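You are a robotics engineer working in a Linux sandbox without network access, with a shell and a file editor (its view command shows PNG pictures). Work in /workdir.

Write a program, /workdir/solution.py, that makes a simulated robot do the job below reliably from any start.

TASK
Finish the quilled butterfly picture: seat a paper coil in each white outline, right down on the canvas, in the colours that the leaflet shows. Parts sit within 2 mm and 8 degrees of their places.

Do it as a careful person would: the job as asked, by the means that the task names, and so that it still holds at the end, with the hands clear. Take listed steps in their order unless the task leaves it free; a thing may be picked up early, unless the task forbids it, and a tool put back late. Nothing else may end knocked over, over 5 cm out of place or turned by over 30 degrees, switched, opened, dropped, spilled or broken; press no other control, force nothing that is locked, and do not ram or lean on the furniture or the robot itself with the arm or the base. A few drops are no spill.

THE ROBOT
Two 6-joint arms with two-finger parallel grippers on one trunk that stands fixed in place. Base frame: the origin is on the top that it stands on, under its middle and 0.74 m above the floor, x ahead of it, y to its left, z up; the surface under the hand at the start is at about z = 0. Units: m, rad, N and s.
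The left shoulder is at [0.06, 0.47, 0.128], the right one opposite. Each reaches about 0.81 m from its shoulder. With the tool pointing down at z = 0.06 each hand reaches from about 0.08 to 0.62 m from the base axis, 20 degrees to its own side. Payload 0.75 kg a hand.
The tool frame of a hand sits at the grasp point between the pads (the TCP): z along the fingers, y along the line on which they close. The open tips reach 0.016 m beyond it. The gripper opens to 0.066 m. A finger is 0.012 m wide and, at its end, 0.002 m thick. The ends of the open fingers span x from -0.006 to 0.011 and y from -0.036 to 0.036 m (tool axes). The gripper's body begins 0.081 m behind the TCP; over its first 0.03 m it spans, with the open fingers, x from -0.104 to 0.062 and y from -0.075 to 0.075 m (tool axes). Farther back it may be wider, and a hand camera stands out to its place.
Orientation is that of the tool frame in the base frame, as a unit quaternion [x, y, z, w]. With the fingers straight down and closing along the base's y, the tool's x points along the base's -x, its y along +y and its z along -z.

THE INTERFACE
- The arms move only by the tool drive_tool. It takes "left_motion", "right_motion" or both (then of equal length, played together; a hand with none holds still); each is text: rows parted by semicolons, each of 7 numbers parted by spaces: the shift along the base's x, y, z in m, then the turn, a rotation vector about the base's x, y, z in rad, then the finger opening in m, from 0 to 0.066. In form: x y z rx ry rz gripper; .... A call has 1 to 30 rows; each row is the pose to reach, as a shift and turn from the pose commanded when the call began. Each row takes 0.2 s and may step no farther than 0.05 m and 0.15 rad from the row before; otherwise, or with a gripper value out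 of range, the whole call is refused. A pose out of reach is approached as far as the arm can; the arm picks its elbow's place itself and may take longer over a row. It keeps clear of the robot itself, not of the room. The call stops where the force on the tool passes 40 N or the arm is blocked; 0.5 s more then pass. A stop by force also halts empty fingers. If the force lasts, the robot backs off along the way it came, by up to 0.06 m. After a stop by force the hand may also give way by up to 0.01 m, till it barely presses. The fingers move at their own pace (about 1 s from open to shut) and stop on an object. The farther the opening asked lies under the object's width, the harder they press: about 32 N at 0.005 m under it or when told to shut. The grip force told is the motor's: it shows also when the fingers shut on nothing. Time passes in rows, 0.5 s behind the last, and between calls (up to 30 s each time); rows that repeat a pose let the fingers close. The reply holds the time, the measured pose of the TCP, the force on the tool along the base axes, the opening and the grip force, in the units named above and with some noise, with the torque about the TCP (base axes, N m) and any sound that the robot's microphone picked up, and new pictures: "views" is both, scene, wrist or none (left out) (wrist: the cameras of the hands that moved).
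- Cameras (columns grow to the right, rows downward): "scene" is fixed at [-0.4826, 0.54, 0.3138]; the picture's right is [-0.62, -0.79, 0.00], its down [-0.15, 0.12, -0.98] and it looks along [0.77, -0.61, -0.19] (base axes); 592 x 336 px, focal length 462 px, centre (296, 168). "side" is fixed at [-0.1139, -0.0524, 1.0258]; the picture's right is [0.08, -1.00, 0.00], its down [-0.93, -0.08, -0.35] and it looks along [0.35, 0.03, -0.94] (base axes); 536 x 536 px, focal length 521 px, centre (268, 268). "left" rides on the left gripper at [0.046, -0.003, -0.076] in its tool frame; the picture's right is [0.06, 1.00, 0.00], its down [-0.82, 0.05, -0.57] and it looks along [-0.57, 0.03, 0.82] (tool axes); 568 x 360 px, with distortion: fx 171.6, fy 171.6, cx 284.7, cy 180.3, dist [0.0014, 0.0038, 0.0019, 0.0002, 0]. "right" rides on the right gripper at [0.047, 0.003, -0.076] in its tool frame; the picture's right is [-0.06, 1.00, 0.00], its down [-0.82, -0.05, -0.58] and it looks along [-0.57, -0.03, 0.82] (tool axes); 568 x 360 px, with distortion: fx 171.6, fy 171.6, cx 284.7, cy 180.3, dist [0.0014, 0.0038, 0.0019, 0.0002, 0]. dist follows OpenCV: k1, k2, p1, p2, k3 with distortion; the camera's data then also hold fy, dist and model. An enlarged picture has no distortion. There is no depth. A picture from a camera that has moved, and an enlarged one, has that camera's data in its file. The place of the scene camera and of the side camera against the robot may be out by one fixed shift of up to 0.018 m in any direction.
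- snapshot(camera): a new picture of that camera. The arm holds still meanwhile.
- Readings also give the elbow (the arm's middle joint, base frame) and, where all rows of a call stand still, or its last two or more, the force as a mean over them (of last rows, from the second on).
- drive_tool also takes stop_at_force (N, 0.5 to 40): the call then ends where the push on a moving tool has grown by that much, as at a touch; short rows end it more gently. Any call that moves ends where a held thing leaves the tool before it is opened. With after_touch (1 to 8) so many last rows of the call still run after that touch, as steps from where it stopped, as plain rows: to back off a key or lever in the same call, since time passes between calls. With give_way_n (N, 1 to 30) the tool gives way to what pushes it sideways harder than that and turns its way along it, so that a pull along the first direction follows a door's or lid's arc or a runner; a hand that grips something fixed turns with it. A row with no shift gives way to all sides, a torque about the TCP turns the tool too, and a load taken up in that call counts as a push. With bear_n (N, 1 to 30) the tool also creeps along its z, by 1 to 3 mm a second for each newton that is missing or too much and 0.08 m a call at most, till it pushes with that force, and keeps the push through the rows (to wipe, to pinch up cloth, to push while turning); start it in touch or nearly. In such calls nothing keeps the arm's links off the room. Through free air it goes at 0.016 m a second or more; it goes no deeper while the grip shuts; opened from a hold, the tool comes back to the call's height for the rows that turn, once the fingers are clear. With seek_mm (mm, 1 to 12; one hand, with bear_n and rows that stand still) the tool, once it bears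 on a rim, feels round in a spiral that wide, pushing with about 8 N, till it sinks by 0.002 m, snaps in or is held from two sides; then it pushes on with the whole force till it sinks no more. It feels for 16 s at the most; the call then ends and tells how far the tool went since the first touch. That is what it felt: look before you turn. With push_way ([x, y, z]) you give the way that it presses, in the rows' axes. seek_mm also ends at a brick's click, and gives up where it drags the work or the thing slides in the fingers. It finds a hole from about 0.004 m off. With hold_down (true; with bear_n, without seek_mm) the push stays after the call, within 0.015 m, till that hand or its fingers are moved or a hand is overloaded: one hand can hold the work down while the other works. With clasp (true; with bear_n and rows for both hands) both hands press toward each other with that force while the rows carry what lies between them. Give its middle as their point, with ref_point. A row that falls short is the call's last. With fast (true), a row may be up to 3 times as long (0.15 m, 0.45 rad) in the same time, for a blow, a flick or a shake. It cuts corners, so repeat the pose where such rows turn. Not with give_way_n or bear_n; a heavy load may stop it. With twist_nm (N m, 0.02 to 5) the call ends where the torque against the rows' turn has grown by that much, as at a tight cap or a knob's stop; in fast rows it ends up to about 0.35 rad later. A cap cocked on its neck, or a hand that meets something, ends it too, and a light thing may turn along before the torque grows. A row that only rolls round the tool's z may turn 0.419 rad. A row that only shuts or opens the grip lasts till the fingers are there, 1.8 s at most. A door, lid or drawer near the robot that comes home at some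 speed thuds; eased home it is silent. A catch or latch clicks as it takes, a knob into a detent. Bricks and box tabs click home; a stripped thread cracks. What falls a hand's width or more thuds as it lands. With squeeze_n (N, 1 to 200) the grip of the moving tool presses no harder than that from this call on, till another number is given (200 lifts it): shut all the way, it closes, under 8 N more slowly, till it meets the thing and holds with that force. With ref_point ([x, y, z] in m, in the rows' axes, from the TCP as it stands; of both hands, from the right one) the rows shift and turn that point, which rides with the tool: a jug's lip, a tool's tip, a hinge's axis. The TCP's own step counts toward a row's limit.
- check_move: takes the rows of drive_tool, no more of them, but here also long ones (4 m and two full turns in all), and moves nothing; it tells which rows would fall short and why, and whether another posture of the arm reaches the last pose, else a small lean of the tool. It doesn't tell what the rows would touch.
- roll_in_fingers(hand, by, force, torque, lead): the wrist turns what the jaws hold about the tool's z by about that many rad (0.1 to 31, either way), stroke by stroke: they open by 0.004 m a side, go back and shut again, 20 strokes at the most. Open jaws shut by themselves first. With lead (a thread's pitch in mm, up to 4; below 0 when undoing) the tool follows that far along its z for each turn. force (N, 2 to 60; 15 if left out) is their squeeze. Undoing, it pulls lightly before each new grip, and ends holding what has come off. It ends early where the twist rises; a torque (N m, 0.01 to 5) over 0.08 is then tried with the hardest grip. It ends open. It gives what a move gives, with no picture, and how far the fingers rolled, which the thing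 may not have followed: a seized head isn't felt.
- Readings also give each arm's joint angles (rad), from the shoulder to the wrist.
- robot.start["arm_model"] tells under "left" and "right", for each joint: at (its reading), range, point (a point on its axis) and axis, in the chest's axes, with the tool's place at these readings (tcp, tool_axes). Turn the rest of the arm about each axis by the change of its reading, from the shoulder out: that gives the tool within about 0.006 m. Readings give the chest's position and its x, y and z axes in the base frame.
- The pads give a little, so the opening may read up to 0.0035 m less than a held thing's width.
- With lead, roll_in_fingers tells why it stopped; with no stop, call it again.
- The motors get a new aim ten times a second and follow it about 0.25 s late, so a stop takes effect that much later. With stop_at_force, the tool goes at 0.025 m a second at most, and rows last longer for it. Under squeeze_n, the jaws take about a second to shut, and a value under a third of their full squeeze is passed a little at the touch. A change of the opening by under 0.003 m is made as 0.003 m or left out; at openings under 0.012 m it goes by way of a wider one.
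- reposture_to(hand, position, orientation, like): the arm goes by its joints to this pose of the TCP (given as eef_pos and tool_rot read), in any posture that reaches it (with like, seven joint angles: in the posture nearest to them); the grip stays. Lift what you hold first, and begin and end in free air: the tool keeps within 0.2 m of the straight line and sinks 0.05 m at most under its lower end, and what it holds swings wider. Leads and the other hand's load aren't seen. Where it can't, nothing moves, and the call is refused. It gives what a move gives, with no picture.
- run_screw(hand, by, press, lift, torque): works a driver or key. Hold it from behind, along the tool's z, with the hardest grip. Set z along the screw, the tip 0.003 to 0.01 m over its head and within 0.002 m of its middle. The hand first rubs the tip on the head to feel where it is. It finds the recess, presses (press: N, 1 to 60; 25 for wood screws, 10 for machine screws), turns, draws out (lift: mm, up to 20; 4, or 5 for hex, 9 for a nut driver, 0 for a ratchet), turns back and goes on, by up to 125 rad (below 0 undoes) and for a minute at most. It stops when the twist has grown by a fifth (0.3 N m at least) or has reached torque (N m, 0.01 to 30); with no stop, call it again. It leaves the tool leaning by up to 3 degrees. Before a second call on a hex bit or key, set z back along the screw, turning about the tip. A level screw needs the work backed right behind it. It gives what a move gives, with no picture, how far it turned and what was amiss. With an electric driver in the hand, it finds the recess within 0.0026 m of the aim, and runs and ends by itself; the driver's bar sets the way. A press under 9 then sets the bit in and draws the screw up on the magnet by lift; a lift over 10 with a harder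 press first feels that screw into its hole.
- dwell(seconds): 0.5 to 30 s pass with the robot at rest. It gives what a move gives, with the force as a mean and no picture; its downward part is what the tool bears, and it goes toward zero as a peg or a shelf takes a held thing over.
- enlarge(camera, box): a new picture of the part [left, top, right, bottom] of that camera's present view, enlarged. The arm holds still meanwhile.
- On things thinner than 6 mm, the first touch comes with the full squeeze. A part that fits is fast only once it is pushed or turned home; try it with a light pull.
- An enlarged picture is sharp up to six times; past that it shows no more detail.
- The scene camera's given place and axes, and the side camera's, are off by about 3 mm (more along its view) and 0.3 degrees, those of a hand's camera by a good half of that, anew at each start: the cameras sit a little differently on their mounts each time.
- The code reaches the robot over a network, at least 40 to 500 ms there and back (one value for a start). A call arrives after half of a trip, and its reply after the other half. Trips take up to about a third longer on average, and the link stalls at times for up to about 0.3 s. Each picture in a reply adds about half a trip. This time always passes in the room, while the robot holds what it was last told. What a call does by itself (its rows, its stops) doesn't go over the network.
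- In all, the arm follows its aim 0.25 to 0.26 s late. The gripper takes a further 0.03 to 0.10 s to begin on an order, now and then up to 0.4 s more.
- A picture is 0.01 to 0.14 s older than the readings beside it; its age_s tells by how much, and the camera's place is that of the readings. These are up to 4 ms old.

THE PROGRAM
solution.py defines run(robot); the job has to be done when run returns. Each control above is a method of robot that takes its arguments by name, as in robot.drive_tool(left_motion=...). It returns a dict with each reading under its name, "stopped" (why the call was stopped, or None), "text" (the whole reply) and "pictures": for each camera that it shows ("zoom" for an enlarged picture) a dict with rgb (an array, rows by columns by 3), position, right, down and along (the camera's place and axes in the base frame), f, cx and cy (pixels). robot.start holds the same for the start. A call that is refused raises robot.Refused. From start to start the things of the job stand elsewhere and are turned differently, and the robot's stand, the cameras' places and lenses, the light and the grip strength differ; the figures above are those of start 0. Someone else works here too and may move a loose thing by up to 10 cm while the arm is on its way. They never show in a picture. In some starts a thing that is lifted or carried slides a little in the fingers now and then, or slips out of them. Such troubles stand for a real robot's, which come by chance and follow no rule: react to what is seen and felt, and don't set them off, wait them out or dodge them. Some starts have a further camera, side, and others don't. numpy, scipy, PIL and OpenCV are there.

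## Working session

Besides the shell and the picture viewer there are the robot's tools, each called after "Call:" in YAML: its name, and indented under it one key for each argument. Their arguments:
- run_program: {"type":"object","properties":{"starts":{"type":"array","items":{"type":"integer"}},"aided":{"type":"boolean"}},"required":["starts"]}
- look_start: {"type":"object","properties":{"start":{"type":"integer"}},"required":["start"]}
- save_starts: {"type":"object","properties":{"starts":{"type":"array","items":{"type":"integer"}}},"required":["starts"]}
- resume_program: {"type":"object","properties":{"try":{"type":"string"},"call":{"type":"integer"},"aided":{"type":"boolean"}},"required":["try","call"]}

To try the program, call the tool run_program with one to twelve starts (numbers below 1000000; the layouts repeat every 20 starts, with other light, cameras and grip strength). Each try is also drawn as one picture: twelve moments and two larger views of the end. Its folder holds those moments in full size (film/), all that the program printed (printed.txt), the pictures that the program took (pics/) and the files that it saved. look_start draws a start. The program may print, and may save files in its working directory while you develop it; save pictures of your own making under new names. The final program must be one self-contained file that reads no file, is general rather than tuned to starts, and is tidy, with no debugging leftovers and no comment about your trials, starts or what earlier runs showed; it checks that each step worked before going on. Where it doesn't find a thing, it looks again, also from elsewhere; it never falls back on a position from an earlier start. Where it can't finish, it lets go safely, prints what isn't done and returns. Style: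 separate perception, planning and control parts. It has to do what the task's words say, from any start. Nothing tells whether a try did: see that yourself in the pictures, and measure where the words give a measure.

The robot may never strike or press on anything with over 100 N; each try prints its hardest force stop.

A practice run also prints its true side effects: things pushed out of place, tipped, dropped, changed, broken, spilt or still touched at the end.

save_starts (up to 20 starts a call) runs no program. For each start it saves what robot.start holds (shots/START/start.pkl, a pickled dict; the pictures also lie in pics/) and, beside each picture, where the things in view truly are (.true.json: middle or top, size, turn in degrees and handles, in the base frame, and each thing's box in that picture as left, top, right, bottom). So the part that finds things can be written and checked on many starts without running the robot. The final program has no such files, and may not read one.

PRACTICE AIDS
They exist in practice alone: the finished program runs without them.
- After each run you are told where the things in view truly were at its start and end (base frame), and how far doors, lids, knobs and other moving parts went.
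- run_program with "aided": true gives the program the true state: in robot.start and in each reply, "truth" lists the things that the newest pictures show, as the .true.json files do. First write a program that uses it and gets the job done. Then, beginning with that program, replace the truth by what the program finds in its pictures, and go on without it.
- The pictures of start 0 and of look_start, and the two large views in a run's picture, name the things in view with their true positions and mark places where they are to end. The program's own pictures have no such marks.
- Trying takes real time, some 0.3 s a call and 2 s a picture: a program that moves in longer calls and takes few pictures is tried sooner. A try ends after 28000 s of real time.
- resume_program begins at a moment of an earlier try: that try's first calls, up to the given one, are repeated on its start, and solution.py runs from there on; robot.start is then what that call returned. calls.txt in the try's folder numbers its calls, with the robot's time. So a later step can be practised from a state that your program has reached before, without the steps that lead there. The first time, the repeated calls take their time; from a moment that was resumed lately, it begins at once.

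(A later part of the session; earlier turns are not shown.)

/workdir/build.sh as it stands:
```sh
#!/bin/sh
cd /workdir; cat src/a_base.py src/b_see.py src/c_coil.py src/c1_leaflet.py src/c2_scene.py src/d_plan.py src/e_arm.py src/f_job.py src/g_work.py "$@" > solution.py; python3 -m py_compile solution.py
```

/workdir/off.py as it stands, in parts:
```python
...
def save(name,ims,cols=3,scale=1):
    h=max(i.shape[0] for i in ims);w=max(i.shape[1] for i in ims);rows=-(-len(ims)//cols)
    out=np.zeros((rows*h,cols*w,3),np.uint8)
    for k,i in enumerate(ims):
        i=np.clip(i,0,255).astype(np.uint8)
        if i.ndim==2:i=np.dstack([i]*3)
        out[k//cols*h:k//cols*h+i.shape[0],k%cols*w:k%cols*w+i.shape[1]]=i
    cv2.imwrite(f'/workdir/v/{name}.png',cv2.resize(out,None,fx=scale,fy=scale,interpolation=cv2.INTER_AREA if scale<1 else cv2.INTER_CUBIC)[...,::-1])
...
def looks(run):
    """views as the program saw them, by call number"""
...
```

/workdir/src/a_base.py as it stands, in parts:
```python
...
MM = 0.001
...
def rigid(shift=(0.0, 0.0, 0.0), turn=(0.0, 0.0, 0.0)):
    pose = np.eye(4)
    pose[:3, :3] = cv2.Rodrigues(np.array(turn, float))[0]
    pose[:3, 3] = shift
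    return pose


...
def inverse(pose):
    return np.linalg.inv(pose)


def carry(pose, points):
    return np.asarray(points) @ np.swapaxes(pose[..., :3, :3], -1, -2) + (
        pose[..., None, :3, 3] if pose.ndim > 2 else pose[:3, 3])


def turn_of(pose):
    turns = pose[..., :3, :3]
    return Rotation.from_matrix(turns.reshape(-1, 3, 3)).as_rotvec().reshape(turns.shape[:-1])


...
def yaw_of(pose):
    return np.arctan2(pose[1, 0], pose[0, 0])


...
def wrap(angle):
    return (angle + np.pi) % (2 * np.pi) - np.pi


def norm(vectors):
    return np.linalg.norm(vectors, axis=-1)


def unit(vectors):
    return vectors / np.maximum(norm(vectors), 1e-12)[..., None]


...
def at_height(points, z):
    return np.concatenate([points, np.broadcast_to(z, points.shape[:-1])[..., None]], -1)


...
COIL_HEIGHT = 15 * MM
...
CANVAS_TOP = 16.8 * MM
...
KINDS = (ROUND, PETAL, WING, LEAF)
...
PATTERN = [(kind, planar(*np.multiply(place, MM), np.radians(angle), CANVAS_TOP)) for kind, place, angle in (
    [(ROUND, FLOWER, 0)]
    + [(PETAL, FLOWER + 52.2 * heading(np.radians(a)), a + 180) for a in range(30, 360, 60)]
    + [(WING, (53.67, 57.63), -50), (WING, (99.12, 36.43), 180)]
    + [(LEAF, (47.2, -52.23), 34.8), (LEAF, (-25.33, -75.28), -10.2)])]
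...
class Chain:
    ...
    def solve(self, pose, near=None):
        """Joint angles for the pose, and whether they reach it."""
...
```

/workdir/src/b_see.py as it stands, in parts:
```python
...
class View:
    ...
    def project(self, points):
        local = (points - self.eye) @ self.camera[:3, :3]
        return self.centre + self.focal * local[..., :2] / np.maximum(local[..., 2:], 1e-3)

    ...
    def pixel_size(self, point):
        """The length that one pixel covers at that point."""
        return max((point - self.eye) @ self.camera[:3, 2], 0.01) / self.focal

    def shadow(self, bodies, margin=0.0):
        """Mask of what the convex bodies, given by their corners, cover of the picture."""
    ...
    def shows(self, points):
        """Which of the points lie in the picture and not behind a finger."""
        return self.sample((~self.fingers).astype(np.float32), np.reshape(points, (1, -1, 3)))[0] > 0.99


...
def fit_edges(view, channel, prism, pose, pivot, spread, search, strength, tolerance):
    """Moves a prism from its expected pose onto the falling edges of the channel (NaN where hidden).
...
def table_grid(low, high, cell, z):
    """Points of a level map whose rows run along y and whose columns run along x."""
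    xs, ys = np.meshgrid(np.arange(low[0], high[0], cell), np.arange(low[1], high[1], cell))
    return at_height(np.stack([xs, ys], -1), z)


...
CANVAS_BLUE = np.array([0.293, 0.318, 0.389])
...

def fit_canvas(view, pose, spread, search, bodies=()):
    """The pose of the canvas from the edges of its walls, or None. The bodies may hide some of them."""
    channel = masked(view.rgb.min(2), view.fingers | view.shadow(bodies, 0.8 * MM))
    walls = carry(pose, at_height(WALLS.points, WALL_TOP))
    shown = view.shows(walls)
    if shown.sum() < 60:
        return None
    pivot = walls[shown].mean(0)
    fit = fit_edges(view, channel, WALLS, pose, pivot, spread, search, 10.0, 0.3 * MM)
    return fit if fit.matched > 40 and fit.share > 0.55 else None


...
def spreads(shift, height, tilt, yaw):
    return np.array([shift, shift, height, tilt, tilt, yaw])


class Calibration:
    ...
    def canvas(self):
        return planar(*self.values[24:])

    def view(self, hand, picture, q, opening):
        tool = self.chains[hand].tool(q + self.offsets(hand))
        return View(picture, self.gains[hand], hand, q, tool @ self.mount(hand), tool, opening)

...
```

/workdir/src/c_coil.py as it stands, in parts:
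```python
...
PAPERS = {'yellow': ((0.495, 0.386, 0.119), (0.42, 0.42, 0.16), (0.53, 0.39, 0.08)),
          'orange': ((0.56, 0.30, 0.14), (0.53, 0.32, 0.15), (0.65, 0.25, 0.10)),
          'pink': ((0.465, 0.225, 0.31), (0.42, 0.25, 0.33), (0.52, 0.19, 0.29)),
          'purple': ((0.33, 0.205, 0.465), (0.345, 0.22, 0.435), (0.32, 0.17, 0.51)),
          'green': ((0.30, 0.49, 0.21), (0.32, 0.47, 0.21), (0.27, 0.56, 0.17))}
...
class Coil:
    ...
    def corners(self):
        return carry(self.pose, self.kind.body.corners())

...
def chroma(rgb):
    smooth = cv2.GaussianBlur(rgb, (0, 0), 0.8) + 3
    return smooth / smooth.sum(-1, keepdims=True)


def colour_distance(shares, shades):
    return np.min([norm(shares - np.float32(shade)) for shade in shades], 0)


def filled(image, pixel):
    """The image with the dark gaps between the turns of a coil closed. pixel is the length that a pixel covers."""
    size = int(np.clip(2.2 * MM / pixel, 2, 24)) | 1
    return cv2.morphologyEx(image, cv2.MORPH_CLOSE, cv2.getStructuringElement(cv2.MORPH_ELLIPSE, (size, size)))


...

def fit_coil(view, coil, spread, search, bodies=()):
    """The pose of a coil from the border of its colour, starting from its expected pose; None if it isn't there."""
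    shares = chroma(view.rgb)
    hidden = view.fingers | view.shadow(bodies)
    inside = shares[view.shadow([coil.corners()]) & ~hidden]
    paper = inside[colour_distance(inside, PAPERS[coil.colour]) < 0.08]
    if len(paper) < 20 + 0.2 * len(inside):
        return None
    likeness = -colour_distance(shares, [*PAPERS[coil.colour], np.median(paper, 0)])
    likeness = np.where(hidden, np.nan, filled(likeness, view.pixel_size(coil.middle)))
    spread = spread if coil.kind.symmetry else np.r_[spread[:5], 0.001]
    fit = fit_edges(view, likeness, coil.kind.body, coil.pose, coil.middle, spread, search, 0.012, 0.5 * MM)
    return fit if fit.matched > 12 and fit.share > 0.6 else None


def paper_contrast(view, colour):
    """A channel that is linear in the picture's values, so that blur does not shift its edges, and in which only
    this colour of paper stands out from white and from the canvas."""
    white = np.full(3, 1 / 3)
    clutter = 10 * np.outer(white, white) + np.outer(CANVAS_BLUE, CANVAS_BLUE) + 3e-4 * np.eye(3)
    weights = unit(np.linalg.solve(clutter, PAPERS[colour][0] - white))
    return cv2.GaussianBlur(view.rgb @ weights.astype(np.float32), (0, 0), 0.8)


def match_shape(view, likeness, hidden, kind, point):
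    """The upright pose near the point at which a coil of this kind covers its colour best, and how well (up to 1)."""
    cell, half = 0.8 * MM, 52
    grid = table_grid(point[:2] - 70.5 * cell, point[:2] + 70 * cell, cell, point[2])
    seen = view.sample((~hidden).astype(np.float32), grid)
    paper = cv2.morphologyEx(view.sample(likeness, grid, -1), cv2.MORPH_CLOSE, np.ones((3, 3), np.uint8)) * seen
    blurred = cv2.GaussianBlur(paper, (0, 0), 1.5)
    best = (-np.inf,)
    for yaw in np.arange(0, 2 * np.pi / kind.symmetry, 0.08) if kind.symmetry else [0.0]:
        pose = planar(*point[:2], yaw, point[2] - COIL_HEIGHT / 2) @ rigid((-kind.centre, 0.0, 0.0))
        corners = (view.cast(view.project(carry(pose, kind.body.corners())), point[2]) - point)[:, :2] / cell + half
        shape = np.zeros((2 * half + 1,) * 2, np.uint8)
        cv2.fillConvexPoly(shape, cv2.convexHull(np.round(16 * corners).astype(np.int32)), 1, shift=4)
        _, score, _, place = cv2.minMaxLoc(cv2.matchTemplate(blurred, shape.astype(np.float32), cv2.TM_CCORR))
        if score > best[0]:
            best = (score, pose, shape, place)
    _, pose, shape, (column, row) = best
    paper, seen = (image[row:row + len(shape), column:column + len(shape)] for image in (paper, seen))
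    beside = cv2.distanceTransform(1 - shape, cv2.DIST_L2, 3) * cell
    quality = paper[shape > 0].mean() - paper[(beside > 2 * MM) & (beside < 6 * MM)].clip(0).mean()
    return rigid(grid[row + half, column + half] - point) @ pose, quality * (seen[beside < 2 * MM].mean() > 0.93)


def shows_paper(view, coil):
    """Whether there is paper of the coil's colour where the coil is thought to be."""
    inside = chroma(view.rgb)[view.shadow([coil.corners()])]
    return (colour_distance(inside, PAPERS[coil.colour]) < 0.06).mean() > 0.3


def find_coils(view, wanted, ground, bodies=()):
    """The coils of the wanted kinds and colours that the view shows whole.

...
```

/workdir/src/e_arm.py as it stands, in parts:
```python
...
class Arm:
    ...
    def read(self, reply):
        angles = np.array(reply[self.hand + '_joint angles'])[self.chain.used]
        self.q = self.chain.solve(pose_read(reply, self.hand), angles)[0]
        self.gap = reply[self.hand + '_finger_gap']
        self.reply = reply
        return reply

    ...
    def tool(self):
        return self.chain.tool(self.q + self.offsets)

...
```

```bash
cd /workdir && cat > /tmp/e1.py <<'E'
exec(open('/workdir/off.py').read())
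KK={k.name:k for k in KINDS}
def fit2(view,coil,spread,search):
    ch=np.where(view.fingers,np.nan,filled(paper_contrast(view,coil.colour),view.pixel_size(coil.middle)))
    spread = spread if coil.kind.symmetry else np.r_[spread[:5], 0.001]
    return fit_edges(view,ch,coil.kind.body,coil.pose,coil.middle,spread,search,1.5,0.4*MM)
for run in ('024_start8','024_start11','024_start3','024_start7'):
    L,cal,V=looks(run);n=0;cur=None;G=[]
    for e in L[1:]:
        if 'kw' in e: n+=1
        if e['tag']=='coil' and e['pose'] is not None and V[n].opening<.027 and V[n].opening>.01:
            v=V[n];k=KK[e['kind']]
            if cur!=e['kind']: cur=e['kind'];G.append((k,e['colour'],inverse(v.tool)@e['before'],[]))
            if carry(e['pose'],at_height(k.body.points,0.))[:,2].min()>.026 and len(G[-1][3])<3:
                c=Coil(k,e['colour'],e['pose']);sp=spreads(4*MM,5*MM,.1,.1)
                f=fit_coil(v,c,sp,2*MM);g=fit2(v,c,sp,1.5*MM)
                o=[]
                for ff in (f,g):
                    h=inverse(v.tool)@ff.pose;ref=G[-1][2];d=inverse(ref)@h
                    sd=np.sqrt(np.diag(np.linalg.inv(ff.information+np.diag(sp**-2))))
                    o.append('z %5.1f tilt %5.1f %5.1f sd %.1f sh %.2f'%(carry(d,(k.centre,0,0))[2]*1e3,*np.degrees(turn_of(d))[:2],sd[2]*1e3,ff.share))
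                G[-1][3].append(n);print(run[4:],n,k.name,e['colour'],' | '.join(o))
E
OMP_NUM_THREADS=1 python3 /tmp/e1.py
```

```text
start8 61 round yellow z   2.1 tilt  -1.2  -0.5 sd 0.5 sh 1.00 | z   1.1 tilt  -1.2  -0.8 sd 0.5 sh 1.00
start8 63 round yellow z   2.4 tilt  -1.0   0.3 sd 0.5 sh 1.00 | z   1.2 tilt  -1.3  -0.8 sd 0.5 sh 1.00
start8 74 round yellow z   2.4 tilt  -1.5   1.0 sd 0.5 sh 1.00 | z   1.2 tilt  -1.2  -0.8 sd 0.5 sh 1.00
start8 123 petal purple z   0.9 tilt   1.5   0.9 sd 0.4 sh 0.95 | z  -0.2 tilt   0.6  -0.3 sd 0.3 sh 1.00
start8 125 petal purple z   0.7 tilt  -0.2   2.1 sd 0.4 sh 1.00 | z  -0.3 tilt   0.5   0.1 sd 0.3 sh 1.00
start8 136 petal purple z   1.5 tilt   0.4   3.3 sd 0.4 sh 0.97 | z   0.0 tilt   0.1   1.0 sd 0.3 sh 1.00
start8 182 wing orange z  -0.3 tilt   1.7  -0.1 sd 0.5 sh 1.00 | z  -0.9 tilt  -0.1  -0.6 sd 0.4 sh 1.00
start8 184 wing orange z  -0.7 tilt   2.8  -0.5 sd 0.5 sh 0.97 | z  -1.0 tilt   1.2  -0.3 sd 0.4 sh 1.00
start8 195 wing orange z  -0.3 tilt   2.2  -0.1 sd 0.6 sh 1.00 | z  -1.3 tilt   0.1   0.5 sd 0.5 sh 1.00
start8 244 leaf green z   1.6 tilt   0.0  -0.1 sd 0.6 sh 1.00 | z   1.3 tilt   0.3   0.6 sd 0.4 sh 1.00
start8 246 leaf green z   2.2 tilt  -0.9  -1.4 sd 0.6 sh 0.97 | z   1.6 tilt  -0.1  -0.4 sd 0.5 sh 1.00
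start8 257 leaf green z   1.7 tilt  -1.4  -1.3 sd 0.7 sh 0.95 | z   1.2 tilt  -0.9  -0.7 sd 0.5 sh 0.92
start11 57 round yellow z   1.3 tilt   0.8   1.8 sd 2.1 sh 1.00 | z   0.4 tilt   0.2   0.5 sd 2.1 sh 1.00
start11 59 round yellow z   1.7 tilt   1.5   2.2 sd 2.0 sh 1.00 | z   0.4 tilt   0.3   1.2 sd 2.1 sh 1.00
start11 71 round yellow z   2.9 tilt   2.7   2.2 sd 2.0 sh 0.97 | z   1.0 tilt   1.7   1.4 sd 2.1 sh 1.00
start11 122 petal purple z   1.1 tilt   0.5  -0.9 sd 0.4 sh 0.93 | z   0.1 tilt   0.2  -0.6 sd 0.3 sh 1.00
start11 124 petal purple z   0.6 tilt  -0.4   0.3 sd 0.4 sh 1.00 | z  -0.0 tilt   0.1  -0.9 sd 0.3 sh 1.00
start11 135 petal purple z   1.7 tilt   0.6  -2.9 sd 0.4 sh 1.00 | z   0.7 tilt   0.8  -3.6 sd 0.3 sh 1.00
start11 185 wing orange z  -2.6 tilt   1.4   1.7 sd 0.5 sh 1.00 | z  -2.7 tilt   0.4   0.2 sd 0.4 sh 1.00
start11 187 wing orange z  -1.3 tilt   0.9   0.0 sd 0.5 sh 1.00 | z  -2.5 tilt   0.3  -0.2 sd 0.4 sh 1.00
start11 198 wing orange z  -2.7 tilt  -0.4   5.9 sd 0.4 sh 1.00 | z  -3.1 tilt  -0.1   5.4 sd 0.3 sh 1.00
start11 247 leaf green z   0.7 tilt  -1.1   0.8 sd 1.0 sh 1.00 | z  -0.2 tilt  -0.4  -0.5 sd 0.8 sh 1.00
start11 249 leaf green z   0.7 tilt  -0.6   1.2 sd 1.0 sh 1.00 | z  -0.3 tilt  -0.0  -0.4 sd 0.9 sh 1.00
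start11 260 leaf green z  -0.2 tilt  -1.3   5.1 sd 1.2 sh 0.97 | z  -0.1 tilt  -2.7   6.6 sd 0.4 sh 0.93
start3 117 petal pink z   0.6 tilt  -0.8  -0.9 sd 0.4 sh 1.00 | z  -0.8 tilt  -0.0  -1.4 sd 0.3 sh 1.00
start3 119 petal pink z   0.8 tilt  -1.1  -0.9 sd 0.4 sh 1.00 | z  -0.8 tilt   0.0  -1.3 sd 0.3 sh 1.00
start3 130 petal pink z   1.2 tilt  -0.3  -0.5 sd 0.4 sh 0.97 | z  -0.3 tilt  -0.1  -1.3 sd 0.3 sh 1.00
start3 179 wing orange z  -0.2 tilt  -0.3   0.3 sd 0.6 sh 0.97 | z  -0.5 tilt  -0.5  -0.4 sd 0.4 sh 1.00
start3 181 wing orange z  -0.5 tilt  -0.1  -0.3 sd 0.5 sh 1.00 | z  -0.6 tilt   0.4  -0.2 sd 0.4 sh 1.00
start3 192 wing orange z   0.6 tilt  -0.9  -3.7 sd 0.5 sh 1.00 | z  -0.1 tilt  -0.7  -2.6 sd 0.4 sh 1.00
start3 239 leaf green z   1.0 tilt  -1.2   0.6 sd 0.6 sh 1.00 | z   0.4 tilt  -0.4  -0.4 sd 0.5 sh 1.00
start3 241 leaf green z   1.2 tilt  -0.3   0.0 sd 0.6 sh 0.95 | z   0.4 tilt  -0.3  -0.3 sd 0.5 sh 1.00
start3 252 leaf green z   1.5 tilt  -0.5  -1.3 sd 0.6 sh 1.00 | z   0.6 tilt  -0.3  -2.5 sd 0.4 sh 1.00
start7 59 round yellow z   2.6 tilt  -0.9   1.6 sd 1.0 sh 1.00 | z   1.6 tilt  -0.4   0.6 sd 1.0 sh 1.00
start7 61 round yellow z   2.9 tilt  -1.0   1.1 sd 1.1 sh 1.00 | z   1.7 tilt  -0.3   0.1 sd 1.0 sh 1.00
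start7 72 round yellow z   3.2 tilt  -1.4   3.3 sd 1.0 sh 1.00 | z   1.6 tilt  -0.5   1.0 sd 1.0 sh 1.00
start7 119 petal pink z   1.1 tilt   0.3  -0.2 sd 0.5 sh 1.00 | z  -0.1 tilt  -0.0   1.1 sd 0.3 sh 1.00
start7 121 petal pink z   1.3 tilt   0.2  -0.6 sd 0.5 sh 1.00 | z  -0.1 tilt   0.2   1.4 sd 0.4 sh 1.00
start7 132 petal pink z   1.9 tilt  -0.9  -2.0 sd 0.6 sh 0.95 | z  -0.2 tilt   0.1   0.9 sd 0.4 sh 1.00
start7 179 wing orange z   0.1 tilt  -1.4   2.4 sd 0.5 sh 0.97 | z  -0.4 tilt  -1.0   0.3 sd 0.4 sh 1.00
start7 181 wing orange z   0.9 tilt   0.5   1.9 sd 0.5 sh 0.97 | z  -0.2 tilt   0.2   1.2 sd 0.4 sh 1.00
start7 192 wing orange z   0.3 tilt   1.1   2.6 sd 0.4 sh 0.97 | z   0.1 tilt   0.0   0.5 sd 0.4 sh 1.00
start7 238 leaf green z  -0.9 tilt  -0.4  -1.8 sd 0.5 sh 1.00 | z  -1.0 tilt  -0.3  -1.3 sd 0.4 sh 1.00
start7 240 leaf green z  -0.7 tilt   0.2  -1.8 sd 0.5 sh 1.00 | z  -1.0 tilt   0.1  -1.3 sd 0.4 sh 1.00
start7 251 leaf green z   0.1 tilt   3.0  -2.8 sd 0.5 sh 1.00 | z  -0.5 tilt   0.8  -4.3 sd 0.3 sh 1.00
```

```bash
cd /workdir && python3 - <<'E'
def sub(f,a,b):
    s=open(f).read();assert s.count(a)==1,(f,a,s.count(a));open(f,'w').write(s.replace(a,b))
sub('src/b_see.py','''def fit_canvas(view, pose, spread, search, bodies=()):
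    """The pose of the canvas from the edges of its walls, or None. The bodies may hide some of them."""''','''def fit_canvas(view, pose, spread, search, bodies=(), least=40):
    """The pose of the canvas from at least so many edge points of its walls, or None. The bodies hide some."""''')
sub('src/b_see.py',"    if shown.sum() < 60:\n","    if shown.sum() < least:\n")
sub('src/b_see.py',"fit.matched > 40 and fit.share > 0.55","fit.matched >= least and fit.share > 0.55")
E
cat > /tmp/e2.py <<'E'
exec(open('/workdir/off.py').read())
KK={k.name:k for k in KINDS}
def fit2(view,coil,spread,search):
    ch=np.where(view.fingers,np.nan,filled(paper_contrast(view,coil.colour),view.pixel_size(coil.middle)))
    spread = spread if coil.kind.symmetry else np.r_[spread[:5], 0.001]
    return fit_edges(view,ch,coil.kind.body,coil.pose,coil.middle,spread,search,1.5,0.4*MM)
for run in ('024_start8','024_start11','024_start3','024_start7'):
    L,cal,V=looks(run);n=0;E={}
    for e in L[1:]:
        if 'kw' in e: n+=1;E[n]=dict(call=e)
        if e['tag'] in('coil','canvas'): E[n][e['tag']]=e
    for line in open(f'runs/{run}/trace.txt'):
        if line.startswith(' --') and 'plain' in line:
            n0=int(line.split()[1]);n=min(k for k in V if k>n0);m=min(k for k in V if k>n);v=V[n];e=E[n]['coil']
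            if e['pose'] is None: continue
            k=KK[e['kind']];c=Coil(k,e['colour'],e['pose']);g=fit2(v,c,spreads(4*MM,5*MM,.1,.1),1.5*MM);held=inverse(v.tool)@g.pose
            f=fit_canvas(v,v.canvas,spreads(1.5*MM,1*MM,.004,.004),3*MM,E[n]['canvas']['bodies'],12)
            w=V[m];f2=fit_canvas(w,v.canvas,spreads(1.5*MM,1*MM,.004,.004),3*MM,E[m]['canvas']['bodies'],12)
            out=''
            for ff in(f,f2):
                if ff is None: out+=' none';continue
                P=w.tool@held;o=min((ff.pose@p for kk,p in PATTERN if kk is k),key=lambda p:norm(p[:3,3]-P[:3,3]))
                d=inverse(o)@P;z=carry(d,at_height(k.body.points,0.))[:,2]*1e3
                tl=inverse(o)@w.camera
                out+=' | n%3d z%5.1f xy %5.1f %5.1f foot %5.1f..%4.1f yaw %4.1f'%(ff.matched,(o[2,3]-CANVAS_TOP-v.canvas[2,3])*1e3,*d[:2,3]*1e3,z.min(),z.max(),np.degrees(wrap(2*yaw_of(d))/2) if k.symmetry else 0)
            print('%-7s %3d %-5s'%(run[4:],m,k.name),out,'cam %3.0f %3.0f'%tuple(tl[:2,3]*1e3),E[m-1]['call']['r'][v.hand+'_force'][2])
E
OMP_NUM_THREADS=1 python3 /tmp/e2.py
```

```text
start8   77 round  | n152 z  0.1 xy   0.0   0.3 foot   0.2.. 1.0 yaw  0.0 | n129 z  0.1 xy   0.2  -0.0 foot   0.2.. 1.1 yaw  0.0 cam -40 -43 10.5
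start8   98 round  | n152 z  0.1 xy   3.9   1.3 foot   3.7.. 4.7 yaw  0.0 | n138 z -0.0 xy   4.0   1.6 foot   3.9.. 4.8 yaw  0.0 cam -38 -42 8.6
start8  139 petal  | n 55 z -0.0 xy   1.1   0.6 foot  -1.0..-0.0 yaw -0.9 | n 43 z -0.2 xy   1.0   0.5 foot  -0.8.. 0.2 yaw -0.9 cam -48   3 11.4
start8  159 petal  | n 54 z  0.2 xy   1.1  -0.3 foot   0.7.. 1.8 yaw -0.1 | n 43 z -0.0 xy   1.0  -0.4 foot   1.0.. 2.1 yaw -0.2 cam -48   1 7.2
start8  198 wing   | n 57 z  0.3 xy  -0.9  -0.1 foot  -0.3.. 0.3 yaw -0.1 | n 29 z -0.3 xy  -0.8  -0.2 foot   0.3.. 0.8 yaw -0.2 cam  48  -3 7.1
start8  218 wing   | n 50 z  0.1 xy  -0.6   0.1 foot  -0.2.. 0.7 yaw -0.4 | n 30 z -0.2 xy  -0.4  -0.1 foot   0.1.. 1.0 yaw -0.4 cam  50  -2 12.0
start8  260 leaf   | n 47 z -0.4 xy  -0.3   0.9 foot  -1.4..-0.9 yaw  0.1 | n 25 z -0.6 xy  -0.3   0.5 foot  -1.1..-0.7 yaw  0.0 cam  47  -5 12.5
start8  280 leaf   | n 47 z -0.5 xy  -0.4   2.2 foot  -0.4.. 0.5 yaw -1.3 | n 23 z -0.3 xy   0.1   0.5 foot  -0.6.. 0.3 yaw -1.2 cam  48  -7 7.0
start11  74 round  | n122 z -0.3 xy   0.9   0.0 foot  -1.4..-1.1 yaw  0.0 | n121 z -0.8 xy   0.8   0.2 foot  -0.9..-0.6 yaw  0.0 cam -34  -3 9.1
start11  94 round  | n143 z -0.3 xy   0.7  -0.0 foot  -1.3..-1.1 yaw  0.0 | n124 z -0.7 xy   0.7   0.3 foot  -0.9..-0.8 yaw  0.0 cam -37  -2 12.6
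start11 138 petal  | n 37 z -0.2 xy   0.5   1.1 foot  -1.8..-0.1 yaw  0.2 | n 28 z -0.6 xy   0.1   0.9 foot  -1.4.. 0.3 yaw  0.2 cam -45  -2 11.1
start11 158 petal  | n 56 z -0.4 xy   0.1   0.5 foot  -1.1..-0.3 yaw  0.1 | n 28 z -0.2 xy  -0.1   0.6 foot  -1.3..-0.5 yaw  0.2 cam -44  -1 8.2
start11 201 wing   | n 50 z -0.1 xy  -0.8  -0.6 foot  -1.7.. 1.3 yaw  0.4 | n 49 z -0.2 xy  -0.9  -0.7 foot  -1.8.. 1.4 yaw  0.4 cam -44   3 6.0
start11 221 wing   | n 51 z  0.2 xy  -0.9   0.1 foot  -2.3.. 1.7 yaw  0.4 | n 51 z -0.3 xy  -1.0   0.1 foot  -1.9.. 2.1 yaw  0.5 cam -48   3 5.7
start11 263 leaf   | n 15 z  0.0 xy  -3.4  -0.9 foot  -1.5.. 5.1 yaw  1.2 | n 19 z  0.3 xy  -3.3  -0.5 foot  -1.8.. 4.9 yaw  1.2 cam -17   1 7.6
start11 283 leaf   | n 24 z  0.1 xy  -0.5   0.6 foot  -1.9.. 1.1 yaw -0.2 | n 21 z  0.3 xy  -0.5   0.6 foot  -2.1.. 0.9 yaw -0.2 cam -19   3 7.2
start3  133 petal  | n 50 z  0.5 xy   0.9  -0.2 foot  -0.2..-0.0 yaw -0.1 | n 38 z  0.5 xy   1.0  -0.1 foot  -0.2.. 0.0 yaw -0.2 cam -42  -5 7.4
start3  153 petal  | n 54 z  0.2 xy   1.0  -0.0 foot  -1.7..-0.8 yaw -0.2 | n 40 z  0.1 xy   0.8   0.1 foot  -1.6..-0.6 yaw -0.2 cam -39  -4 11.7
start3  195 wing   | n 62 z -0.3 xy  -0.1   0.1 foot  -1.5..-0.3 yaw  0.1 | n 39 z -0.7 xy  -0.1   0.5 foot  -1.1.. 0.1 yaw  0.1 cam  47   0 11.9
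start3  215 wing   | n 51 z -0.4 xy  -1.0  -0.2 foot  -0.6.. 0.7 yaw -0.1 | n 31 z -0.3 xy  -0.5  -0.3 foot  -0.7.. 0.7 yaw -0.0 cam  48  -1 11.2
start3  255 leaf   | n 41 z  0.1 xy   0.5   0.0 foot  -0.5.. 0.8 yaw -0.7 | n 26 z -0.0 xy   0.7   0.1 foot  -0.4.. 0.9 yaw -0.6 cam -44   2 13.0
start3  275 leaf   | n 32 z -0.0 xy  -0.5   0.3 foot  -0.2.. 1.1 yaw -0.1 | n 17 z  0.0 xy  -0.3   0.1 foot  -0.3.. 1.1 yaw -0.0 cam -44   1 14.5
start7   75 round  | n136 z  0.4 xy   0.5   0.2 foot  -0.1.. 0.2 yaw  0.0 | n118 z  0.0 xy   0.6  -0.0 foot   0.3.. 0.6 yaw  0.0 cam -46  -4 15.5
start7   95 round  | n133 z  0.7 xy   0.9   0.0 foot   0.1.. 0.2 yaw  0.0 | n119 z  0.3 xy   0.8  -0.2 foot   0.5.. 0.7 yaw  0.0 cam -45  -5 10.5
start7  135 petal  | n120 z  0.6 xy  -0.9  -0.2 foot  -1.5..-0.6 yaw -0.2 | n 63 z  0.4 xy  -1.2   0.1 foot  -1.3..-0.4 yaw -0.3 cam  44   2 9.1
start7  155 petal  | n102 z  0.7 xy  -1.8   0.3 foot   0.9.. 2.3 yaw -0.4 | n 68 z  0.3 xy  -1.8   0.1 foot   1.3.. 2.7 yaw -0.4 cam  46   1 16.6
start7  195 wing   | n 21 z  0.2 xy  -1.0   0.4 foot  -0.4.. 0.0 yaw  0.2 | n 35 z  0.1 xy  -0.1   0.3 foot  -0.3.. 0.1 yaw  0.2 cam -43   4 8.0
start7  215 wing   | n 29 z  0.2 xy  -0.9   0.1 foot  -0.1.. 1.6 yaw  0.5 | n 37 z  0.3 xy  -0.2   0.1 foot  -0.2.. 1.5 yaw  0.6 cam -45   3 6.8
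start7  254 leaf   | n 12 z  0.2 xy  -1.9  -0.5 foot  -0.6.. 2.0 yaw  0.6 none cam -44   3 11.5
start7  274 leaf   | n 15 z  0.2 xy  -2.4   0.2 foot   0.3.. 2.3 yaw  0.3 none cam -46   7 11.1
```

```bash
cd /workdir && python3 - <<'E'
def sub(f,a,b):
    s=open(f).read();assert s.count(a)==1,(f,a,s.count(a));open(f,'w').write(s.replace(a,b))
s=open('src/c_coil.py').read()
i=s.index('def fit_coil(');j=s.index('def match_shape(')
new='''def paper_contrast(view, colour):
    """A channel that is linear in the picture's values, so that blur does not shift its edges, and in which only
    this colour of paper stands out from white and from the canvas."""
    white = np.full(3, 1 / 3)
    clutter = 10 * np.outer(white, white) + np.outer(CANVAS_BLUE, CANVAS_BLUE) + 3e-4 * np.eye(3)
    weights = unit(np.linalg.solve(clutter, PAPERS[colour][0] - white))
    return cv2.GaussianBlur(view.rgb @ weights.astype(np.float32), (0, 0), 0.8)


def fit_coil(view, coil, spread, search, bodies=(), exact=False):
    """The pose of a coil from the border of its colour, starting from its expected pose; None if it isn't there.

    An exact fit needs the canvas behind the coil."""
    shares = chroma(view.rgb)
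    hidden = view.fingers | view.shadow(bodies)
    inside = shares[view.shadow([coil.corners()]) & ~hidden]
    paper = inside[colour_distance(inside, PAPERS[coil.colour]) < 0.08]
    if len(paper) < 20 + 0.2 * len(inside):
        return None
    if exact:
        channel, strength = paper_contrast(view, coil.colour), 1.5
    else:
        channel, strength = -colour_distance(shares, [*PAPERS[coil.colour], np.median(paper, 0)]), 0.012
    channel = np.where(hidden, np.nan, filled(channel, view.pixel_size(coil.middle)))
    spread = spread if coil.kind.symmetry else np.r_[spread[:5], 0.001]
    fit = fit_edges(view, channel, coil.kind.body, coil.pose, coil.middle, spread, search, strength, 0.5 * MM)
    return fit if fit.matched > 12 and fit.share > 0.6 else None


def track_spiral(before, after, kind, held):
    """Follows the spiral on top of a held coil from one view to the next: its new pose in the tool, or None."""
    body = kind.body
    grid = table_grid(body.points.min(0), body.points.max(0), 0.45 * MM, COIL_HEIGHT).reshape(-1, 3)
    face = grid[(grid[:, :2] @ body.normals.T - (body.points * body.normals).sum(1)).max(1) < -0.8 * MM]
    face = carry(held, face[before.shows(carry(before.tool @ held, face))])

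    def lines(view):
        pixel, grey = view.pixel_size(carry(view.tool, face[0])), np.log(view.rgb.max(2) + 10)
        return cv2.GaussianBlur(grey, (0, 0), 0.3 * MM / pixel) - cv2.GaussianBlur(grey, (0, 0), 1.2 * MM / pixel)

    def pattern(view, image, step):
        pixels = view.project(carry(view.tool @ rigid(step[:3], step[3:]), face))
        values = map_coordinates(image, pixels.T[::-1], order=1)
        return unit(values - values.mean())

    wanted, image = pattern(before, lines(before), np.zeros(6)), lines(after)
    spread = np.array([2 * MM, 0.5 * MM, 2 * MM, 0.03, 0.15, 0.03])

    def misses(step):
        return np.r_[pattern(after, image, step * spread) - wanted, 0.04 * step]

    guesses = [np.array([x, 0, 0, 0, pitch, 0]) for x in np.arange(-4, 5) * 0.25 for pitch in np.arange(-6, 7) * 0.2]
    best = least_squares(misses, min(guesses, key=lambda step: norm(misses(step))), max_nfev=20)
    step = best.x * spread
    track_spiral.info = (best.cost, step)
    return rigid(step[:3], step[3:]) @ held if best.cost < 0.4 else None


'''
open('src/c_coil.py','w').write(s[:i]+new+s[j:])
E
cat > /tmp/e3.py <<'E'
exec(open('/workdir/off.py').read())
KK={k.name:k for k in KINDS};ims=[]
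for run in ('024_start8','024_start11','024_start3','024_start7'):
    L,cal,V=looks(run);n=0;E={}
    for e in L[1:]:
        if 'kw' in e: n+=1;E[n]=dict(call=e)
        if e['tag'] in('coil','canvas'): E[n][e['tag']]=e
    for line in open(f'runs/{run}/trace.txt'):
        if line.startswith(' --') and 'plain' in line:
            n0=int(line.split()[1]);n=min(k for k in V if k>n0);m=min(k for k in V if k>n);v=V[n];e=E[n]['coil']
            if e['pose'] is None: continue
            k=KK[e['kind']];c=Coil(k,e['colour'],e['pose']);g=fit_coil(v,c,spreads(3*MM,1.5*MM,.05,.1),2*MM,exact=True);held=inverse(v.tool)@g.pose
            f=fit_canvas(v,v.canvas,spreads(1.5*MM,1*MM,.004,.004),3*MM,E[n]['canvas']['bodies'],12)
            w=V[m];t=time.time();h2=track_spiral(v,w,k,held);t=time.time()-t
            out=''
            for h in(held,h2):
                if h is None: out+=' none';continue
                P=w.tool@h;o=min((f.pose@p for kk,p in PATTERN if kk is k),key=lambda p:norm(p[:3,3]-P[:3,3]))
                d=inverse(o)@P;z=carry(d,at_height(k.body.points,0.))[:,2]*1e3
                out+=' | xy %5.1f %5.1f foot %5.1f..%4.1f'%(*d[:2,3]*1e3,z.min(),z.max())
            print('%-7s %3d %-5s'%(run[4:],m,k.name),out,'cost %.2f'%track_spiral.info[0],(track_spiral.info[1]*U).round(1),'%.2fs'%t)
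            if h2 is None or z.max()>1.5: ims.append(w.rgb.copy());cv2.putText(ims[-1],run[4:]+' %d'%m,(5,20),0,.7,(255,255,255),2)
save('a',ims,3,.8)
E
OMP_NUM_THREADS=1 python3 /tmp/e3.py
```

```text
start8   77 round  | xy  -0.1   0.2 foot   0.3.. 0.9 | xy  -0.1   0.2 foot   0.4.. 0.9 cost 0.09 [-0.   0.  -0.  -0.   0.1  0. ] 0.05s
start8   98 round  | xy   3.9   1.3 foot   3.8.. 4.6 | xy   3.9   1.3 foot   3.8.. 4.6 cost 0.08 [ 0.  -0.  -0.  -0.   0.  -0.1] 0.06s
start8  139 petal  | xy   1.0   0.6 foot  -0.8..-0.0 | xy   1.0   0.6 foot  -0.8..-0.1 cost 0.02 [-0.   0.  -0.  -0.   0.2 -0. ] 0.07s
start8  159 petal  | xy   1.1  -0.2 foot   0.8.. 1.8 | xy   1.8  -0.2 foot   0.6.. 2.8 cost 0.02 [ 0.8 -0.  -0.1 -0.1 -4.   0.1] 0.08s
start8  198 wing   | xy  -0.9  -0.1 foot  -0.1.. 0.2 | xy  -0.9  -0.1 foot  -0.0.. 0.1 cost 0.02 [-0.2  0.   0.1 -0.   0.5  0. ] 0.06s
start8  218 wing   | xy  -0.6   0.1 foot   0.2.. 0.5 | xy  -0.5   0.1 foot   0.2.. 0.5 cost 0.02 [-0.   0.   0.  -0.1  0.2  0. ] 0.05s
start8  260 leaf   | xy  -0.3   1.0 foot  -1.3..-0.9 | xy  -0.5   0.9 foot  -1.6..-0.6 cost 0.05 [ 0.4  0.1 -0.  -0.1 -1.5 -0.1] 0.07s
start8  280 leaf   | xy  -0.4   2.1 foot  -0.2.. 0.5 | xy  -0.4   2.1 foot  -0.3.. 0.6 cost 0.04 [ 0.1  0.  -0.  -0.  -0.3 -0.1] 0.07s
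start11  74 round  | xy   0.8   0.0 foot  -0.9..-0.8 | xy   0.8   0.0 foot  -0.9..-0.8 cost 0.05 [-0.  0.  0.  0. -0. -0.] 0.05s
start11  94 round  | xy   0.6  -0.0 foot  -0.9..-0.5 | xy   0.6   0.0 foot  -0.9..-0.5 cost 0.04 [-0.  0. -0. -0.  0.  0.] 0.05s
start11 138 petal  | xy   0.5   1.0 foot  -1.6..-0.2 | xy   0.5   1.0 foot  -1.6..-0.2 cost 0.03 [-0. -0. -0.  0.  0. -0.] 0.07s
start11 158 petal  | xy   0.1   0.5 foot  -0.9..-0.4 | xy   0.1   0.4 foot  -0.9..-0.4 cost 0.03 [-0.  -0.  -0.   0.   0.1 -0. ] 0.06s
start11 201 wing   | xy  -0.7  -0.6 foot  -1.3.. 1.0 | xy   0.2  -0.6 foot   0.1.. 0.3 cost 0.06 [ 1.  -0.  -0.  -0.  -4.  -0.1] 0.06s
start11 221 wing   | xy  -0.7   0.1 foot  -1.8.. 1.1 | xy   0.7   0.1 foot  -0.3.. 0.2 cost 0.06 [ 1.4 -0.   0.1  0.  -6.2  0. ] 0.05s
start11 263 leaf   | xy  -2.6  -0.4 foot  -0.8.. 2.2 | xy  -2.1  -0.4 foot   1.0.. 2.5 cost 0.12 [ 2.1  0.  -0.8  0.  -4.9 -0.7] 0.09s
start11 283 leaf   | xy  -0.3   0.5 foot  -1.7.. 0.2 | xy   0.2   0.5 foot  -0.8..-0.7 cost 0.05 [ 0.6  0.  -0.  -0.  -2.2  0.2] 0.09s
start3  133 petal  | xy   0.9  -0.2 foot  -0.1.. 0.0 | xy   1.7  -0.2 foot  -1.3.. 2.6 cost 0.03 [ 1.2 -0.  -0.1  0.  -4.8  0.2] 0.09s
start3  153 petal  | xy   1.0  -0.1 foot  -1.6..-0.8 | xy   1.7  -0.0 foot  -1.8..-0.3 cost 0.04 [ 0.5  0.   0.1 -0.  -2.9  0. ] 0.08s
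start3  195 wing   | xy  -0.1   0.1 foot  -0.9..-0.6 | xy  -0.1   0.1 foot  -0.9..-0.6 cost 0.01 [-0. -0. -0.  0.  0.  0.] 0.05s
start3  215 wing   | xy  -1.1  -0.2 foot  -0.1.. 0.4 | xy  -1.1  -0.2 foot  -0.1.. 0.4 cost 0.01 [-0.  0. -0.  0.  0.  0.] 0.05s
start3  255 leaf   | xy   0.4   0.1 foot   0.0.. 0.6 | xy   0.4   0.1 foot   0.0.. 0.6 cost 0.02 [-0.  -0.   0.   0.   0.1 -0. ] 0.07s
start3  275 leaf   | xy  -0.6   0.4 foot   0.2.. 1.0 | xy  -0.6   0.4 foot   0.3.. 0.8 cost 0.02 [-0.1 -0.   0.  -0.   0.3 -0.1] 0.07s
start7   75 round  | xy   0.4   0.2 foot  -0.0.. 0.2 | xy   0.4   0.2 foot   0.0.. 0.2 cost 0.03 [-0.  -0.  -0.  -0.   0.2 -0. ] 0.05s
start7   95 round  | xy   0.9   0.0 foot   0.2.. 0.3 | xy   0.8   0.0 foot   0.2.. 0.3 cost 0.04 [-0.  -0.   0.  -0.   0.1 -0. ] 0.04s
start7  135 petal  | xy  -0.9  -0.2 foot  -1.0..-0.7 | xy  -0.7  -0.2 foot  -1.1..-0.4 cost 0.04 [-0.3 -0.   0.1  0.1  1.2  0.3] 0.08s
start7  155 petal  | xy  -1.7   0.3 foot   1.7.. 1.9 | xy  -2.1   0.3 foot   1.5.. 1.9 cost 0.08 [-0.2  0.   0.1  0.  -0.3  0. ] 0.08s
start7  195 wing   | xy  -1.0   0.4 foot  -0.3..-0.1 | xy  -1.3   0.5 foot  -0.5..-0.1 cost 0.03 [-0.2  0.   0.  -0.   1.2 -0.1] 0.06s
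start7  215 wing   | xy  -0.9   0.2 foot   0.0.. 1.2 | xy  -1.0   0.1 foot   0.1.. 1.2 cost 0.02 [ 0.  -0.  -0.   0.   0.1  0. ] 0.05s
start7  254 leaf   | xy  -2.1  -0.5 foot   0.2.. 1.7 | xy  -3.0  -0.5 foot  -1.7.. 3.9 cost 0.04 [-2.3 -0.  -0.1 -0.   7.8 -0.9] 0.08s
start7  274 leaf   | xy  -2.4   0.2 foot   0.4.. 2.1 | xy  -2.8   0.2 foot  -0.8.. 3.5 cost 0.02 [-0.6 -0.  -0.1  0.   2.9 -0.4] 0.07s
```

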